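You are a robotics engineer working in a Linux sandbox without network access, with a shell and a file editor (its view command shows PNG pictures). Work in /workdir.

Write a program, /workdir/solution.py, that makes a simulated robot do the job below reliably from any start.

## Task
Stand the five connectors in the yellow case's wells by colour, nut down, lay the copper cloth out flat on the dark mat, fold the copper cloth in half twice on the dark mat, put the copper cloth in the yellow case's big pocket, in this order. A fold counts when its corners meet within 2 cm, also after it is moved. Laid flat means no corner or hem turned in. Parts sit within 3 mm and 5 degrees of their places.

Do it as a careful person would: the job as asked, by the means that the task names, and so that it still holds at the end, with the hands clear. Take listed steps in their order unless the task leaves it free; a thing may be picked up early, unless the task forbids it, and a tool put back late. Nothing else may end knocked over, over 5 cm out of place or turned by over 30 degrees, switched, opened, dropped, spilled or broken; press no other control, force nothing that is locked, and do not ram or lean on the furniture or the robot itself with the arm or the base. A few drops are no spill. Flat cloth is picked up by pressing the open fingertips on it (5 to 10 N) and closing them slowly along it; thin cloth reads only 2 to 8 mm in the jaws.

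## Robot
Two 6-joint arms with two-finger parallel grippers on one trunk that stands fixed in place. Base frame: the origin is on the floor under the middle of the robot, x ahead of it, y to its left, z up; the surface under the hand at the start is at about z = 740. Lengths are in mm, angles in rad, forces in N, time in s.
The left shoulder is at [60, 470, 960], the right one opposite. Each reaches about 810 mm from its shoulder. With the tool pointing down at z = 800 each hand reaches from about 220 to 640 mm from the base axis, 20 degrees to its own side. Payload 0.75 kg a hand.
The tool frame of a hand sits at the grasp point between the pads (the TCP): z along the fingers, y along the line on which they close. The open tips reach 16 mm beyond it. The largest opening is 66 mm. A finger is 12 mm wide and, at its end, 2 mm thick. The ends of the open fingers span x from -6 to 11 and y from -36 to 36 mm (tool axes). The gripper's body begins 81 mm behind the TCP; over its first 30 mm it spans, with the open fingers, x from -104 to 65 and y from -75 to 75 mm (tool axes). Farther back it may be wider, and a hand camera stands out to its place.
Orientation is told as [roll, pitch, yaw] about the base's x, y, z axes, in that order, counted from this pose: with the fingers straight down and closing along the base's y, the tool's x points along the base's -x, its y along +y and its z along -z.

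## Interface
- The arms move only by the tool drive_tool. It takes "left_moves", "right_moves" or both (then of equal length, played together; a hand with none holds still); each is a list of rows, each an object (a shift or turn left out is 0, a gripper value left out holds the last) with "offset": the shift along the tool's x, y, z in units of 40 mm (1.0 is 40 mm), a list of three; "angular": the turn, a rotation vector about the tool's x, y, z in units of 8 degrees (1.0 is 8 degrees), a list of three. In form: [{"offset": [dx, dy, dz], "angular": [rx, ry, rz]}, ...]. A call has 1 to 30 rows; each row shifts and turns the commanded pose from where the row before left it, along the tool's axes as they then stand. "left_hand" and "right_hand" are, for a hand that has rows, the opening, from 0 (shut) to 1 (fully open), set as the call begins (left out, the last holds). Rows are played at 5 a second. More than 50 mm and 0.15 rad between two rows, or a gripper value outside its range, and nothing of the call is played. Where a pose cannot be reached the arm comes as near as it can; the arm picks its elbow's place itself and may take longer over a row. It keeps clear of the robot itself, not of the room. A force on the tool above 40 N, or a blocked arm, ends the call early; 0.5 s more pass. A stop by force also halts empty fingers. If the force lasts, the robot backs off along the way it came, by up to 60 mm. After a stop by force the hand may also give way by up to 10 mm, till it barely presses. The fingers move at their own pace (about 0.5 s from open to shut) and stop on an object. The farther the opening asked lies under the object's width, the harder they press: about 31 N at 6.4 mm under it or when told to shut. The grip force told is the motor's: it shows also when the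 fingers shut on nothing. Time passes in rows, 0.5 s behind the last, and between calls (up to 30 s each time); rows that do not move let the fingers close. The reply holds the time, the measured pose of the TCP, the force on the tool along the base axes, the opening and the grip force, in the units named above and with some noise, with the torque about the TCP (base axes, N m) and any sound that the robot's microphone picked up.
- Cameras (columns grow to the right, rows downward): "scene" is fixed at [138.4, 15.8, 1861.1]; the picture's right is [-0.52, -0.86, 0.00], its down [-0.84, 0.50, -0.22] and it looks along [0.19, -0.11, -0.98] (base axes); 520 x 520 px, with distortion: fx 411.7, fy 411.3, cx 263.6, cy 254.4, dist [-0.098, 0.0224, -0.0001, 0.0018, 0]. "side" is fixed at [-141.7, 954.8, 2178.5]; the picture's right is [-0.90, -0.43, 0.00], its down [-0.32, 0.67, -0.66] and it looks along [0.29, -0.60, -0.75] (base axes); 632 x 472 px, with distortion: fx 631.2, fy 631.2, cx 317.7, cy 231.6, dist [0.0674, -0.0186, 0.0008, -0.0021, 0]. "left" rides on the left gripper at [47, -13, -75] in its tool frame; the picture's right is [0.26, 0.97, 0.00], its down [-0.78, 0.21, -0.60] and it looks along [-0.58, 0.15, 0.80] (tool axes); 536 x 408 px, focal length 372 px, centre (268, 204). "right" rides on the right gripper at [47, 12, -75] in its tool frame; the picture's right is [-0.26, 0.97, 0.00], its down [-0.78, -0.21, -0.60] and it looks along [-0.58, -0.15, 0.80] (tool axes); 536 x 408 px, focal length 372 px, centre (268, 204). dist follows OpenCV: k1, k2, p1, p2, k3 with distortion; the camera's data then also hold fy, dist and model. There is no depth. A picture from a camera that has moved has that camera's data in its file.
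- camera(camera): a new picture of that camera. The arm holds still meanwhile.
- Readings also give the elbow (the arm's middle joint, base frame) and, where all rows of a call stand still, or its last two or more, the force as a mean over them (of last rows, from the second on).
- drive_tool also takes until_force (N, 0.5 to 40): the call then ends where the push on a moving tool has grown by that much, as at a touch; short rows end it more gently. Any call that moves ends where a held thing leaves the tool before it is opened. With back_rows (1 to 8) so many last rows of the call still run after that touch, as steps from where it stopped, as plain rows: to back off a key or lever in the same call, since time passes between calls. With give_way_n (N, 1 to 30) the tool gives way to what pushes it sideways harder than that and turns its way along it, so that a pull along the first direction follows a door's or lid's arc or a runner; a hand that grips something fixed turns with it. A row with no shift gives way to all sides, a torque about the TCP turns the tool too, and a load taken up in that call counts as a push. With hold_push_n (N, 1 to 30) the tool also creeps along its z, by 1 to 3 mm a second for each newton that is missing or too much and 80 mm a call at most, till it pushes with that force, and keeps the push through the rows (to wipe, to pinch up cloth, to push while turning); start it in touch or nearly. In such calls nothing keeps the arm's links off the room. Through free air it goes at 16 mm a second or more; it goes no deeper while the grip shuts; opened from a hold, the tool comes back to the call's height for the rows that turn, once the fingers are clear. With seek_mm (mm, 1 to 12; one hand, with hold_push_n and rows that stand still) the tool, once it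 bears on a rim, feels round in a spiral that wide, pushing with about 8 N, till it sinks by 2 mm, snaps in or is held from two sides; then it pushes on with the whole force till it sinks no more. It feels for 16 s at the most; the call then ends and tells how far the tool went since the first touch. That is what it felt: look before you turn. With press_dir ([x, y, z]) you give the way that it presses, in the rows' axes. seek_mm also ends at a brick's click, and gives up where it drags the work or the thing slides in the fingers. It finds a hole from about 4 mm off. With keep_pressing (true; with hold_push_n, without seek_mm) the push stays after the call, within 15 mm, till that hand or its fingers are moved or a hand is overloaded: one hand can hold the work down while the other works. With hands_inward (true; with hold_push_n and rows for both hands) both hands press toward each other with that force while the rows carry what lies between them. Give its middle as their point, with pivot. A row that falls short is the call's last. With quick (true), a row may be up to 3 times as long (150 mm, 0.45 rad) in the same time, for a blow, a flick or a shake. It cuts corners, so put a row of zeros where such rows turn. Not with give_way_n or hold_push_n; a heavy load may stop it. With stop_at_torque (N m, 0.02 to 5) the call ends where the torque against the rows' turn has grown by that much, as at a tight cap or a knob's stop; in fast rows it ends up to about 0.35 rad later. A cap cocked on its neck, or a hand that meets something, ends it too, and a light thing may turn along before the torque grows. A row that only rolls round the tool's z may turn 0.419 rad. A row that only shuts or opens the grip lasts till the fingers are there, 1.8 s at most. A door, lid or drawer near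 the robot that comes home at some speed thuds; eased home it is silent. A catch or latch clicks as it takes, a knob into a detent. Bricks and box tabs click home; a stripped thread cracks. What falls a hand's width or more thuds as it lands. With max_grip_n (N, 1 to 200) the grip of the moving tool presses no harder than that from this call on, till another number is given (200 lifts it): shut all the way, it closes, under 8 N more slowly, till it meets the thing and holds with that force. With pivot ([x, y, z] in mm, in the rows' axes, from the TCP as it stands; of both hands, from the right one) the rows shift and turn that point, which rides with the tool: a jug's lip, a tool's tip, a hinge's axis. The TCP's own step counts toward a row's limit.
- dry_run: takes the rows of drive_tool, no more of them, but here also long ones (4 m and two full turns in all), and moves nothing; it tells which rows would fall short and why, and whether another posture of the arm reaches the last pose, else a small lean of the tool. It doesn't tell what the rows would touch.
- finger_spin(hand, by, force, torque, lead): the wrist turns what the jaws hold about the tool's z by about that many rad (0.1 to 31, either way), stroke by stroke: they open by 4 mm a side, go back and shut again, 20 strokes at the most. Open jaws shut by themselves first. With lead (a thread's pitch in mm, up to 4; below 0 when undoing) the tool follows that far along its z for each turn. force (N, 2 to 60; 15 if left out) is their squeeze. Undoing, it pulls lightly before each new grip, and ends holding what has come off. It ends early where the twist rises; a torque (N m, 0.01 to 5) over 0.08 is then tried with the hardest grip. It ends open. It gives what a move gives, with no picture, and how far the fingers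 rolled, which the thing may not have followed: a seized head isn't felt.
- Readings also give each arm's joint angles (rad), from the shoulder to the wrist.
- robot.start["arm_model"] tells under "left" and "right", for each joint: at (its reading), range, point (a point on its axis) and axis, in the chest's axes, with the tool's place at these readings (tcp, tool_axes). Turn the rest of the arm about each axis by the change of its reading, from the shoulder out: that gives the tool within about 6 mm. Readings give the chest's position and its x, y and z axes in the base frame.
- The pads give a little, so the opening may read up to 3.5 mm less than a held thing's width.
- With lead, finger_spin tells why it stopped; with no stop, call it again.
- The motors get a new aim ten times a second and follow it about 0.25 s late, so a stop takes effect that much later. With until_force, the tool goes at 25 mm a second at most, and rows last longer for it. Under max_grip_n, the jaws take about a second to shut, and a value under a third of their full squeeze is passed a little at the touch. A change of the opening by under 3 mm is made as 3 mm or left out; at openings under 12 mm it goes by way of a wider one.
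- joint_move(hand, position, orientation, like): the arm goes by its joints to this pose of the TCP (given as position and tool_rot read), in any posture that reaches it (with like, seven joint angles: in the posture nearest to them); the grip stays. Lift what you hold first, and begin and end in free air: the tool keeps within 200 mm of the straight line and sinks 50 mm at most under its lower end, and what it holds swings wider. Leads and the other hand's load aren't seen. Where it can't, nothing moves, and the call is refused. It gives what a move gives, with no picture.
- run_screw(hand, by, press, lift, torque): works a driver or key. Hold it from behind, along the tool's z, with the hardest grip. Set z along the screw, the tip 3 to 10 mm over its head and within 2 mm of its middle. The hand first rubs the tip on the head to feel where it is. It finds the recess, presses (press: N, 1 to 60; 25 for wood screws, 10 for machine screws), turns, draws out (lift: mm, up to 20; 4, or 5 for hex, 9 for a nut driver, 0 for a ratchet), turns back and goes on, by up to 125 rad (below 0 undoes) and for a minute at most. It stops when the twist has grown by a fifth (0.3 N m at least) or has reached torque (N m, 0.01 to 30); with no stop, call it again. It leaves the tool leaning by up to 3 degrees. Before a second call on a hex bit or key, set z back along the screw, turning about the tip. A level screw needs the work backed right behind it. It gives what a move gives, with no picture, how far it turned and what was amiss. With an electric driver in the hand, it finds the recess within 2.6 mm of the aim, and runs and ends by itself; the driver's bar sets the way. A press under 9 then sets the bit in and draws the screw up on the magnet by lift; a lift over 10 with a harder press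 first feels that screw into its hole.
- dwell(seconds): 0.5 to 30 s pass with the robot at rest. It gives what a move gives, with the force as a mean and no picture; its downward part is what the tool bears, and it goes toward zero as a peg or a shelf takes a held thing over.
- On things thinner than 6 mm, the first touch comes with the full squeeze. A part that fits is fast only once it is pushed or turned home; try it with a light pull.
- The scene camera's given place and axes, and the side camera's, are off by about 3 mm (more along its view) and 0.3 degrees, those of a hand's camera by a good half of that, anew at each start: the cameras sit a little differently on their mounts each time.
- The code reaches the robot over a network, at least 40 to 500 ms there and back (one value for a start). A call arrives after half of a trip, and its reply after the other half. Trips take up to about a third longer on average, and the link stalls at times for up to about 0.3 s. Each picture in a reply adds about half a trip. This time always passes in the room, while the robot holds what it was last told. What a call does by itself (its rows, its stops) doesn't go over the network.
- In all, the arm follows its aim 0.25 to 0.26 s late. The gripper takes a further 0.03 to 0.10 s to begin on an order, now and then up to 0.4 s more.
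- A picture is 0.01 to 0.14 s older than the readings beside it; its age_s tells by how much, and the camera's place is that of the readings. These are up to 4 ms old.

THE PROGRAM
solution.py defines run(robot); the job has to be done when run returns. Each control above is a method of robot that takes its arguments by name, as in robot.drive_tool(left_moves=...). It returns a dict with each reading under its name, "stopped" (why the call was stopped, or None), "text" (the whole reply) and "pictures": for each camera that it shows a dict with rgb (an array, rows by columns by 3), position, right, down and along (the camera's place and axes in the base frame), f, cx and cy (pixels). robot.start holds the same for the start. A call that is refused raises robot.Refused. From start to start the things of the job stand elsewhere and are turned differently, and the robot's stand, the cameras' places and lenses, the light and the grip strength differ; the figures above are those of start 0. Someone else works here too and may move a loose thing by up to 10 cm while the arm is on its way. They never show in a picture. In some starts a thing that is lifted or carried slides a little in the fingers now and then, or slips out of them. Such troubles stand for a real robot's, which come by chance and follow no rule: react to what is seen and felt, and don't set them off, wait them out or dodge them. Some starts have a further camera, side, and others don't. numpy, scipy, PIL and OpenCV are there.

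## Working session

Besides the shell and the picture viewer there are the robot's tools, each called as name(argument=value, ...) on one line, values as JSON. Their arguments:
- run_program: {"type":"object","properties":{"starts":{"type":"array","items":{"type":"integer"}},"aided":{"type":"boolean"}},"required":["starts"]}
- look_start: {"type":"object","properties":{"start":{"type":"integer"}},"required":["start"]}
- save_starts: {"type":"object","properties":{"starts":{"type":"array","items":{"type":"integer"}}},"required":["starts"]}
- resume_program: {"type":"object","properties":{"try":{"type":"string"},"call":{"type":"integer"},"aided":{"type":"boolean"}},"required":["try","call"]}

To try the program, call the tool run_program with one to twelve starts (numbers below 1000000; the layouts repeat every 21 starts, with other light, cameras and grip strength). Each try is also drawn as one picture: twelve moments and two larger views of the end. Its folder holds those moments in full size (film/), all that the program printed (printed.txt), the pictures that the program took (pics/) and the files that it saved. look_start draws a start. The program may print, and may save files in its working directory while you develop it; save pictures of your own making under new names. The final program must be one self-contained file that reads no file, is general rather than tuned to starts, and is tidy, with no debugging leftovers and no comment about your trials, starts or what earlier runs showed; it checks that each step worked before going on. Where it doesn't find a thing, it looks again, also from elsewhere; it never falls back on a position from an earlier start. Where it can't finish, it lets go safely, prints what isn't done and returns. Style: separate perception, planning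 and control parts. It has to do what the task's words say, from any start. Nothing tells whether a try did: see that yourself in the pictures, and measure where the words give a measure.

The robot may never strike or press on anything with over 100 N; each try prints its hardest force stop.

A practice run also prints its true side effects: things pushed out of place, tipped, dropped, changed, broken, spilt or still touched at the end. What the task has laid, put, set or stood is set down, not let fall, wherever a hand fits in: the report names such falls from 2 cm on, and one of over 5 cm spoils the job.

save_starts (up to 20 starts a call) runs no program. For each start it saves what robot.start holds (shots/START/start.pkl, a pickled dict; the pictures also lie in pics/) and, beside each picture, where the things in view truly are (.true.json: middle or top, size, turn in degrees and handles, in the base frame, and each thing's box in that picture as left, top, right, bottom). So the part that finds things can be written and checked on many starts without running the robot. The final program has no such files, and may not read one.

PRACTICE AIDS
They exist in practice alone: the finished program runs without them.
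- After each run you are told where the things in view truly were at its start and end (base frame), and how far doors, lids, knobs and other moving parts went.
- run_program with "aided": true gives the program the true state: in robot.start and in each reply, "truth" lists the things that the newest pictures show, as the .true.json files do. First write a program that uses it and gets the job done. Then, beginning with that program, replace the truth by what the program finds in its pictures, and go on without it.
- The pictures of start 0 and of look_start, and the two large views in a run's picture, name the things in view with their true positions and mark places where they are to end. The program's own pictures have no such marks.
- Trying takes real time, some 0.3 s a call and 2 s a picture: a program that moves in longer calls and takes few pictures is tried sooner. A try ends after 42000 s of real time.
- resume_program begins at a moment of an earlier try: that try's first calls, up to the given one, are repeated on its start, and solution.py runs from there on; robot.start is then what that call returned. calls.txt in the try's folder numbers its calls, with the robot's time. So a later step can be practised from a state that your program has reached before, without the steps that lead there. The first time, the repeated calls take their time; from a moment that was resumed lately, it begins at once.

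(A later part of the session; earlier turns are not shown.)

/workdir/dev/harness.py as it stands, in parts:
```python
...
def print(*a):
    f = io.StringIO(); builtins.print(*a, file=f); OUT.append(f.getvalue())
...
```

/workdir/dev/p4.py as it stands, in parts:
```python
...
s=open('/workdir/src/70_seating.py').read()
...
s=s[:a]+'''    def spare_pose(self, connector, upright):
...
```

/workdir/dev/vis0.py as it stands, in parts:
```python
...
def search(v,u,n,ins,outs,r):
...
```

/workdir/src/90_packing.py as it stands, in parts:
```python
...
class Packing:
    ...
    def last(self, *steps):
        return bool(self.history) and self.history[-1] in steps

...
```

```bash
cd /workdir/dev; cat > t106.py <<'E'
import glob,re,json,sys,numpy as np
J=lambda s:np.array(json.loads(s),float)
N=np.linalg.norm
for d in sorted(glob.glob('/workdir/runs/0[67][0-9]_*')):
    if int(d.split('/')[-1][:3]) not in (62,63,64,70,71): continue
    try: L=[l for l in open(d+'/log.txt') if 'text:' not in l]
    except: continue
    step=None; out=''; prev=None
    for l in L:
        m=re.match(r'\[\d+\] ([A-Z_]+) t=(\d+)',l)
        if m:
            if m[1]=='OPEN_OUT': out='%s %s %s'%(d[-12:][:4].strip('/_'),d[-3:],'G' if step in('FETCH',) or prev=='FETCH' else ' ')
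            prev=step; step=m[1]
        if not out: continue
        m=re.search(r"gaps \[(\S+)\] at \['(\[\S+?\])\S+ (\S+)",l)
        if m:
            c=J(m[3]); p=J(m[2]); k=N(c[:,:2]-p[:2],axis=1).argmin(); last=(float(m[1]),k)
            if step=='OPEN_OUT' or step=='DRAW_OUT': out+=' [g%.1f]'%last[0]
        m=re.search(r'SHAPE (\S+) true (\S+)',l)
        if m:
            c=J(m[2])
            if step=='DRAW_OUT':
                k=c[:,1].argmax(); t=c[:,1].argmin(); out+=' D(%s%s z%d y%d len%d)'%('K' if k%2 else 'n','K' if t%2 else 'n',c[k,2]-743,c[k,1],N(c[t,:2]-(340,385)))
            if step=='LAY_TRIANGLE': out+=' S'
            if step=='LAY_BY_EDGE':
                nl=np.argmax(c[:,:2]@(-1,1)); print(out,'L',m[1],'KNL' if nl%2 else 'KNR'); out=''
        if 'SETBACK' in l and out: print(out,'!',l.split('SETBACK')[1][:30].strip()); out=''
E
python3 t106.py
```

```text
062 108   D(nn z15 y337 len378) S L 0.973/0.95 KNL
062 109   D(nn z45 y379 len426) S L 1.021/0.99 KNL
062 110   D(nn z44 y384 len419) S L 1.027/0.99 KNL
062 111   D(nK z4 y362 len279) D(nn z18 y386 len381) S L 1.017/0.98 KNL
062 112   D(nn z-2 y288 len315) ! the cloth has left the finger
062 112   D(KK z31 y331 len221) D(KK z33 y381 len418) S L 1.021/0.98 KNR
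062 113   D(nn z43 y381 len421) S L 0.850/0.84 KNL
062 113 G D(nn z13 y299 len331) D(KK z40 y382 len388) S L 0.828/0.79 KNR
062 114   D(nn z30 y380 len413) S L 1.025/0.99 KNL
062 115   ! stopped in row 7 (left hand):
062 115   D(nn z41 y382 len440) S L 0.981/0.94 KNL
062 116   D(nn z46 y383 len438) S L 1.010/0.97 KNL
062 117   D(Kn z-2 y313 len314) D(nn z43 y389 len401) D(nn z43 y386 len398) S L 0.794/0.77 KNL
062 118   D(nn z43 y380 len438) S L 1.029/0.96 KNL
062 119   D(nn z41 y375 len421) S L 1.011/0.98 KNL
063 120   [g1.9] D(nn z44 y384 len427) [g1.4] S L 1.023/0.98 KNL
063 121   [g1.7] D(nn z30 y377 len398) D(nn z31 y376 len433) [g1.7] S L 1.016/0.97 KNL
063 122   [g1.8] D(nn z41 y375 len412) [g1.8] S L 0.880/0.86 KNL
063 123   [g1.8] D(nn z-2 y381 len354) [g0.5] [g2.5] D(nn z51 y380 len375) [g3.8] S L 0.966/0.92 KNL
063 124   [g1.7] D(nn z31 y383 len442) [g1.7] S L 1.018/0.97 KNL
063 125   [g1.5] D(nn z43 y381 len418) [g1.1] S ! the cloth has left the finger
063 125   [g1.5] D(nn z47 y380 len433) [g1.9] S L 0.962/0.92 KNL
063 126   [g0.0] [g2.1] D(nn z17 y347 len352) [g1.6] D(nn z19 y367 len361) [g0.0] [g1.6] D(nn z26 y379 len418) [g2.1] S L 1.014/0.97 KNL
063 127   [g1.7] D(nn z44 y382 len419) [g1.7] S L 1.022/1.0 KNL
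063 128   [g1.8] D(nn z43 y378 len442) [g0.0] [g2.9] S L 0.942/0.91 KNL
063 129   [g8.6] D(nn z-2 y343 len338) [g1.6] D(nn z47 y381 len414) D(nn z45 y379 len421) [g1.8] S L 0.969/0.93 KNL
063 130   [g1.9] D(nn z37 y380 len414) [g0.0] [g0.0] [g9.0] S L 1.027/0.99 KNL
063 131   [g1.6] D(nn z43 y380 len418) [g1.6] S L 1.015/0.96 KNL
064 120   [g1.7] D(nn z42 y383 len431) [g1.7] S L 0.980/0.95 KNL
064 121   [g0.0] [g0.0] [g3.3] D(nn z30 y373 len328) D(nn z30 y375 len330) [g2.3] D(nn z32 y376 len429) [g2.0] S L 0.825/0.79 KNL
064 122   [g1.8] D(nn z40 y375 len449) [g1.8] S L 1.023/0.98 KNL
064 122   [g1.8] D(KK z47 y373 len409) [g3.1] S L 1.030/0.99 KNR
064 123   [g1.8] D(nn z-2 y372 len368) [g2.2] S L 0.921/0.88 KNL
064 123   [g1.2] D(KK z14 y285 len348) [g2.0] D(KK z45 y379 len423) [g2.0] S L 1.030/0.99 KNR
064 124   [g0.0] [g2.5] D(nn z-2 y310 len305) [g2.1] D(nn z43 y386 len327) [g2.3] S ! no second corner shows
064 124   [g1.9] D(KK z31 y382 len401) [g1.7] S L 0.948/0.93 KNR
064 125   [g1.5] D(nn z43 y378 len428) [g1.5] S L 0.985/0.96 KNL
064 126   [g0.0] [g2.3] D(nn z25 y342 len395) [g1.5] S L 0.951/0.91 KNL
064 127   [g1.7] D(nn z45 y385 len386) [g2.3] S L 0.925/0.89 KNL
064 128   [g1.8] D(nn z43 y379 len425) [g1.4] S L 0.985/0.95 KNL
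064 129   [g2.1] D(nn z-2 y334 len340) D(nn z-1 y333 len344) [g1.6] D(nn z43 y380 len438) [g1.8] S L 0.933/0.89 KNL
064 130   [g1.6] D(nn z42 y382 len435) [g2.2] S L 1.029/0.98 KNL
064 131   [g1.6] D(nn z44 y379 len425) [g1.6] S L 0.999/0.95 KNL
070 144   [g0.0] [g2.4] D(nn z19 y384 len367) [g1.6] D(nn z37 y379 len432) [g0.0] [g1.8] S L 0.755/0.73 KNL
070 145   [g0.0] [g0.0] [g4.8] D(nn z26 y383 len300) [g1.2] D(nn z47 y385 len412) [g0.0] [g1.6] S L 0.963/0.93 KNL
070 146   [g1.8] D(nn z34 y380 len441) [g0.0] [g0.0] [g1.8] S L 1.037/1.0 KNL
070 147   [g0.0] [g0.0] [g3.4] D(nn z49 y368 len330) [g1.6] D(nn z34 y383 len405) [g0.0] [g11.0] S L 0.901/0.86 KNL
070 148   [g1.8] D(nn z33 y381 len427) [g1.6] S L 1.026/0.99 KNL
070 148 G [g1.4] D(nn z45 y382 len420) [g1.6] S L 0.893/0.87 KNL
070 149   [g1.9] D(nn z31 y378 len441) [g1.7] S L 1.025/0.99 KNL
070 150   [g2.1] D(nn z14 y332 len368) [g1.6] D(nn z36 y377 len427) [g1.6] S L 1.029/0.99 KNL
070 151   [g1.8] D(nn z36 y379 len418) D(nn z35 y378 len437) [g1.4] S ! the cloth has left the finger
070 151   [g1.8] D(KK z30 y377 len369) [g0.0] [g2.4] S L 0.918/0.89 KNR
070 152   [g0.0] [g1.2] D(nn z-2 y313 len351) [g1.9] D(nn z33 y383 len416) [g0.0] [g1.7] S L 0.992/0.95 KNL
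070 152 G [g1.7] D(nn z44 y382 len433) [g1.7] S L 1.005/0.95 KNL
070 153   [g0.0] [g1.4] D(nn z-2 y327 len377) [g0.0] [g1.9] S L 1.016/0.98 KNL
070 154   [g2.3] D(nn z43 y376 len375) D(nn z38 y364 len362) [g2.1] S L 0.928/0.89 KNL
070 155   [g2.0] D(nn z-1 y345 len378) [g0.0] [g1.8] S L 0.483/0.48 KNL
070 155   [g0.8] [g1.2] D(nn z31 y372 len470) [g0.0] [g1.6] S L 1.039/0.99 KNL
071 156   [g1.7] D(nn z37 y380 len396) [g2.0] S L 0.982/0.94 KNL
071 156 G [g2.0] D(KK z35 y381 len407) [g2.0] S L 0.993/0.95 KNR
071 157   [g1.7] D(nn z36 y381 len448) [g0.0] [g1.4] ! stopped in row 4 (right hand)
071 157   [g10.4] D(nn z2 y246 len223) [g2.2] D(nn z31 y380 len218) [g0.0] [g6.7] D(Kn z-2 y357 len221) ! the cloth is out of reach
071 157 G [g0.0] [g2.5] D(nn z53 y379 len408) [g1.7] S L 0.991/0.95 KNL
071 158   [g1.6] D(nn z42 y382 len427) [g1.6] S L 1.005/0.97 KNL
071 159   [g1.6] D(nn z31 y380 len444) [g1.6] S L 1.005/0.96 KNL
071 159 G [g1.6] D(nn z6 y307 len353) [g1.2] D(nn z50 y385 len423) D(nn z47 y386 len422) [g0.0] [g1.8] S L 1.020/0.99 KNL
071 160   [g1.7] D(nn z45 y382 len424) [g1.7] S L 1.020/0.97 KNL
071 160 G [g6.3] D(nn z1 y372 len383) [g1.7] S L 1.006/0.98 KNL
071 161   [g2.0] D(nn z42 y381 len416) [g1.6] S ! no second corner shows
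071 161   [g6.8] D(Kn z13 y365 len251) [g2.0] D(nn z29 y384 len381) [g2.9] S L 0.747/0.73 KNL
071 162   [g1.9] D(nn z43 y375 len440) [g2.2] S L 0.983/0.95 KNL
071 162 G [g1.9] D(KK z30 y377 len433) [g1.9] S L 1.023/0.98 KNR
071 163   [g0.0] [g0.0] [g3.1] D(nn z51 y378 len293) D(nn z52 y376 len313) [g5.8] D(nn z37 y383 len387) [g3.4] S L 0.983/0.95 KNL
071 163   [g6.2] ! stopped in row 4 (left hand):
071 163   [g4.1] D(nn z58 y379 len405) [g1.9] S L 1.017/0.98 KNL
071 164   [g1.8] D(nn z41 y379 len448) [g1.8] S L 1.028/0.99 KNL
071 164 G [g2.5] D(KK z31 y382 len416) [g2.2] S L 1.037/0.99 KNR
071 165   [g1.8] D(nn z-2 y375 len398) [g1.8] S L 1.031/0.99 KNL
071 166   [g1.9] D(nn z-2 y357 len369) [g1.6] S L 1.031/1.0 KNL
071 166 G [g1.9] D(nn z53 y381 len419) [g1.1] S ! the cloth has left the finger
071 167   [g1.8] D(nn z29 y379 len406) [g0.0] [g0.0] [g2.9] S L 0.846/0.81 KNL
```

```bash
cd /workdir/dev; cat > t107.py <<'E'
import glob,re,json,sys,numpy as np
J=lambda s:np.array(json.loads(s),float)
N=np.linalg.norm
U=lambda v:v/N(v)
def short(F,c):
    return np.array([(F[k]-c[k,:2])@U(U(F[k]-F[k-1])+U(F[k]-F[k-3])) for k in range(4)])
R=[]
for d in sorted(glob.glob('/workdir/runs/0[567][0-9]_*')):
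    if int(d.split('/')[-1][:3])<57: continue
    try: L=[l for l in open(d+'/log.txt') if 'text:' not in l]
    except: continue
    step=None; r=None; c=F=None; B=[]; hist=[]
    for i,l in enumerate(L):
        m=re.match(r'\[\d+\] ([A-Z_]+) t=',l)
        if m:
            step=m[1]; hist.append(step)
            if step=='HALVE' and F is not None:
                mm=c.mean(0); o=[int(np.argmax((c[:,:2]-mm[:2])@dd)) for dd in ((-1,-1),(1,-1),(1,1),(-1,1))]
                r=dict(run=d.split('/')[-1],o=o,s=short(F,c[o]),z=c[o][:,2]-743,B=B[-4:],dents=dents,F=F,prev=hist[-2])
        m=re.search(r'BLUNT (\S+)',l)
        if m: B.append(float(m[1]))
        m=re.search(r'SHAPE (\S+) true (\S+)',l)
        if m:
            c=J(m[2]); m2=re.search(r'frame (\S+)',L[i+1]) if i+1<len(L) else None; F=J(m2[1]) if m2 else None
            dents=[(J(a),int(b)) for a,b in re.findall(r"Tip\((\[\S+?\]),-?\d+,f(\d+)\)",L[i+1])] if m2 else []
            if r is not None and step=='HALVE':
                r['strip']=c[r['o']]; r['SF']=F; R.append(r); r=None
rows=[]
for r in R:
    if r['SF'] is None: continue
    k=1 if r['o'][1]%2 else 2; top=0 if k==1 else 3; s=r['strip']; SF=r['SF']
    out=U(U(SF[top]-SF[top-1])+U(SF[top]-SF[top-3]))
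    dent=max([f for p,f in r['dents'] if N(p-r['F'][k])<45],default=0)
    k2=3-k; top2=3-top
    rows.append((r['s'][k],r['z'][k],dent,r['B'][{1:1,2:0}[k]] if len(r['B'])==4 else -1,(SF[top]-s[k,:2])@out,N(s[k]-s[top]),N(s[k2]-s[top2]),r['run'],r['prev']))
for r in sorted(rows): print('s%3.0f z%3.0f dent %2d b%3.0f | bottomK short %3.0f pair %3.0f other %3.0f'%r[:7],r[7][:3],r[7][9:],r[8][:6])
E
python3 t107.py
```

```text
s -2 z  0 dent  0 b -1 | bottomK short   8 pair   8 other  14 057 56 IRON
s -2 z  0 dent  0 b  2 | bottomK short   6 pair   4 other  19 070 145 LAY_BY
s -1 z  0 dent  0 b -1 | bottomK short   8 pair  10 other  18 059 77 LAY_BY
s -1 z  0 dent  0 b -1 | bottomK short 193 pair 289 other 316 058 64 IRON
s -1 z  0 dent  0 b -1 | bottomK short   8 pair   4 other  11 059 80 LAY_BY
s  0 z  0 dent  0 b  1 | bottomK short  33 pair  38 other  34 071 162 LAY_BY
s  1 z  3 dent  0 b  0 | bottomK short  11 pair   7 other   9 070 150 LAY_BY
s  1 z  0 dent  0 b -1 | bottomK short  19 pair  17 other  19 057 49 IRON
s  1 z  0 dent  0 b -1 | bottomK short  10 pair  13 other   7 058 62 IRON
s  1 z  0 dent  0 b  6 | bottomK short  29 pair  19 other  10 070 154 SMOOTH
s  2 z  0 dent  0 b -1 | bottomK short   3 pair   7 other  17 058 60 IRON
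s  2 z  0 dent  0 b  1 | bottomK short  18 pair  22 other  12 070 152 SMOOTH
s  2 z  0 dent  0 b  1 | bottomK short  13 pair   9 other  14 071 159 LAY_BY
s  2 z 12 dent  0 b -1 | bottomK short   5 pair   6 other   7 058 70 IRON
s  3 z  0 dent  0 b -1 | bottomK short  31 pair  35 other  13 058 66 IRON
s  3 z  9 dent  0 b  0 | bottomK short  13 pair  12 other  21 064 125 SMOOTH
s  3 z  0 dent  0 b -1 | bottomK short  14 pair   3 other   9 059 80 LAY_BY
s  3 z  0 dent  0 b -1 | bottomK short   4 pair   2 other  14 059 81 LAY_BY
s  3 z  0 dent  0 b  1 | bottomK short  16 pair   4 other  12 071 165 LAY_BY
s  3 z  8 dent  0 b -1 | bottomK short  18 pair   7 other  12 059 79 LAY_BY
s  3 z  0 dent  8 b -1 | bottomK short  11 pair   8 other   9 057 53 IRON
s  4 z  0 dent  0 b -1 | bottomK short  14 pair   5 other  14 061 101 LAY_BY
s  4 z  0 dent  0 b -1 | bottomK short   5 pair   4 other   9 057 54 IRON
s  4 z  0 dent  0 b -1 | bottomK short  10 pair   5 other  17 061 104 LAY_BY
s  4 z  0 dent  0 b -1 | bottomK short  13 pair  13 other  11 061 100 LAY_BY
s  4 z  0 dent  0 b  1 | bottomK short  18 pair  11 other  20 071 159 LAY_BY
s  4 z  0 dent  0 b  1 | bottomK short   8 pair  10 other   2 071 167 LAY_BY
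s  5 z  0 dent  0 b  1 | bottomK short  12 pair   6 other  10 070 153 LAY_BY
s  5 z  0 dent  0 b -1 | bottomK short  16 pair   6 other   9 060 90 LAY_BY
s  5 z 10 dent  0 b -1 | bottomK short  17 pair  11 other  15 057 58 IRON
s  5 z  0 dent  0 b -1 | bottomK short  11 pair   4 other   5 060 87 LAY_BY
s  5 z  0 dent  9 b -1 | bottomK short   8 pair  10 other  13 058 67 IRON
s  6 z  1 dent 10 b -1 | bottomK short   6 pair   6 other  10 057 59 IRON
s  6 z  0 dent 11 b -1 | bottomK short  17 pair  10 other   7 061 96 LAY_BY
s  6 z  0 dent  0 b -1 | bottomK short  33 pair  42 other   9 058 61 IRON
s  6 z  7 dent  0 b -1 | bottomK short   9 pair  11 other   9 059 73 LAY_BY
s  6 z  0 dent  0 b -1 | bottomK short  15 pair   5 other   7 061 107 LAY_BY
s  6 z  0 dent  0 b -1 | bottomK short  17 pair   6 other  11 060 93 LAY_BY
s  7 z  8 dent  0 b -1 | bottomK short   8 pair   4 other  25 057 51 IRON
s  7 z 12 dent  0 b -1 | bottomK short  11 pair   5 other   6 059 76 LAY_BY
s  7 z  0 dent  0 b -1 | bottomK short  18 pair   6 other   8 061 98 LAY_BY
s  7 z  0 dent  8 b -1 | bottomK short  16 pair  10 other  11 060 84 LAY_BY
s  7 z  0 dent  0 b -1 | bottomK short  19 pair   9 other  10 059 77 LAY_BY
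s  7 z  9 dent  0 b  0 | bottomK short   1 pair   9 other  11 064 120 SMOOTH
s  7 z  0 dent  0 b  2 | bottomK short  10 pair   7 other  15 070 148 LAY_BY
s  8 z 14 dent  0 b -1 | bottomK short   6 pair  13 other   4 057 52 IRON
s  8 z  0 dent 11 b  6 | bottomK short  15 pair   4 other  16 062 118 LAY_BY
s  8 z  3 dent  0 b -1 | bottomK short  18 pair  12 other  19 060 95 LAY_BY
s  8 z 10 dent  0 b  0 | bottomK short  19 pair   6 other   5 062 110 LAY_BY
s  8 z  0 dent  9 b  2 | bottomK short  16 pair   7 other  12 071 164 LAY_BY
s  8 z  4 dent  0 b -1 | bottomK short  36 pair  42 other  13 059 75 LAY_BY
s  8 z 16 dent  0 b  1 | bottomK short  13 pair  13 other   5 070 147 SMOOTH
s  8 z  0 dent 11 b -1 | bottomK short  16 pair   7 other   7 060 89 LAY_BY
s  8 z  9 dent  0 b -1 | bottomK short  10 pair  21 other   6 057 48 IRON
s  9 z  0 dent 10 b -1 | bottomK short  14 pair   5 other  14 059 82 SMOOTH
s  9 z  7 dent  0 b -1 | bottomK short  12 pair   6 other  12 061 99 LAY_BY
s  9 z 10 dent  0 b  0 | bottomK short  12 pair   6 other  12 070 146 LAY_BY
s 10 z  7 dent  0 b -1 | bottomK short  17 pair   7 other  12 059 72 LAY_BY
s 10 z 11 dent  0 b  0 | bottomK short   9 pair   6 other   2 064 128 SMOOTH
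s 10 z  7 dent  0 b -1 | bottomK short   7 pair   4 other  13 058 64 IRON
s 10 z  6 dent  0 b -1 | bottomK short  15 pair   9 other  14 060 92 LAY_BY
s 10 z 20 dent  0 b -1 | bottomK short  13 pair   9 other   7 057 55 IRON
s 10 z  0 dent 13 b -1 | bottomK short   6 pair   3 other  15 058 65 IRON
s 11 z  5 dent  0 b -1 | bottomK short  11 pair   5 other  14 061 105 LAY_BY
s 11 z  9 dent  8 b -1 | bottomK short  16 pair   8 other   9 059 83 LAY_BY
s 11 z  0 dent  9 b  9 | bottomK short  28 pair  22 other  26 062 113 LAY_BY
s 11 z  0 dent 11 b  7 | bottomK short  14 pair  13 other  13 062 108 SMOOTH
s 11 z 10 dent  0 b  3 | bottomK short   7 pair   5 other   2 062 111 LAY_BY
s 11 z 15 dent 11 b -1 | bottomK short   8 pair  13 other  15 058 69 IRON
s 11 z 20 dent  0 b -1 | bottomK short  13 pair   6 other   7 061 97 LAY_BY
s 11 z 11 dent  0 b  2 | bottomK short  19 pair  25 other   3 062 114 LAY_BY
s 12 z 18 dent  0 b -1 | bottomK short   7 pair   4 other  12 057 57 IRON
s 12 z 13 dent  0 b  3 | bottomK short  27 pair  23 other   7 071 166 LAY_BY
s 12 z 12 dent 10 b -1 | bottomK short  11 pair  10 other  16 060 85 LAY_BY
s 13 z  0 dent 10 b -1 | bottomK short  13 pair   9 other  16 059 74 SMOOTH
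s 13 z  0 dent 14 b -1 | bottomK short   3 pair   5 other  12 058 63 IRON
s 13 z  9 dent 10 b -1 | bottomK short   7 pair  13 other  15 057 50 IRON
s 13 z 11 dent 11 b  3 | bottomK short   8 pair   6 other   3 062 112 LAY_BY
s 13 z  0 dent 11 b -1 | bottomK short  44 pair  37 other  19 061 103 LAY_BY
s 14 z 11 dent 11 b  1 | bottomK short  20 pair   9 other  10 071 156 LAY_BY
s 14 z  9 dent  0 b  3 | bottomK short  14 pair  12 other   5 071 162 LAY_BY
s 14 z  0 dent 16 b -1 | bottomK short  11 pair   4 other   4 058 68 IRON
s 16 z  5 dent 15 b  5 | bottomK short  27 pair  18 other  18 062 119 SMOOTH
s 16 z 19 dent  0 b -0 | bottomK short  11 pair   7 other   7 064 130 SMOOTH
s 17 z 19 dent 13 b  2 | bottomK short  15 pair  12 other  14 062 115 SMOOTH
s 18 z  9 dent 14 b  6 | bottomK short  32 pair  28 other  11 062 109 SMOOTH
s 18 z 11 dent 11 b  7 | bottomK short  27 pair  16 other  16 062 116 LAY_BY
s 18 z 10 dent 10 b  3 | bottomK short  21 pair  21 other  11 070 155 SMOOTH
s 19 z  4 dent 19 b -1 | bottomK short  27 pair  22 other  17 061 102 SMOOTH
s 20 z  0 dent 13 b -1 | bottomK short  11 pair   8 other   6 060 94 SMOOTH
s 20 z 21 dent 18 b  1 | bottomK short  36 pair  26 other  14 071 160 LAY_BY
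s 21 z 17 dent 13 b  4 | bottomK short   4 pair   8 other  21 070 151 SMOOTH
s 21 z 20 dent 15 b  3 | bottomK short   8 pair   6 other  12 071 158 SMOOTH
s 22 z 25 dent 12 b -1 | bottomK short  12 pair   4 other   4 060 86 SMOOTH
s 25 z 19 dent 14 b  4 | bottomK short   9 pair   5 other   6 070 148 LAY_BY
s 28 z  0 dent 16 b -1 | bottomK short  32 pair  24 other  12 061 106 SMOOTH
```

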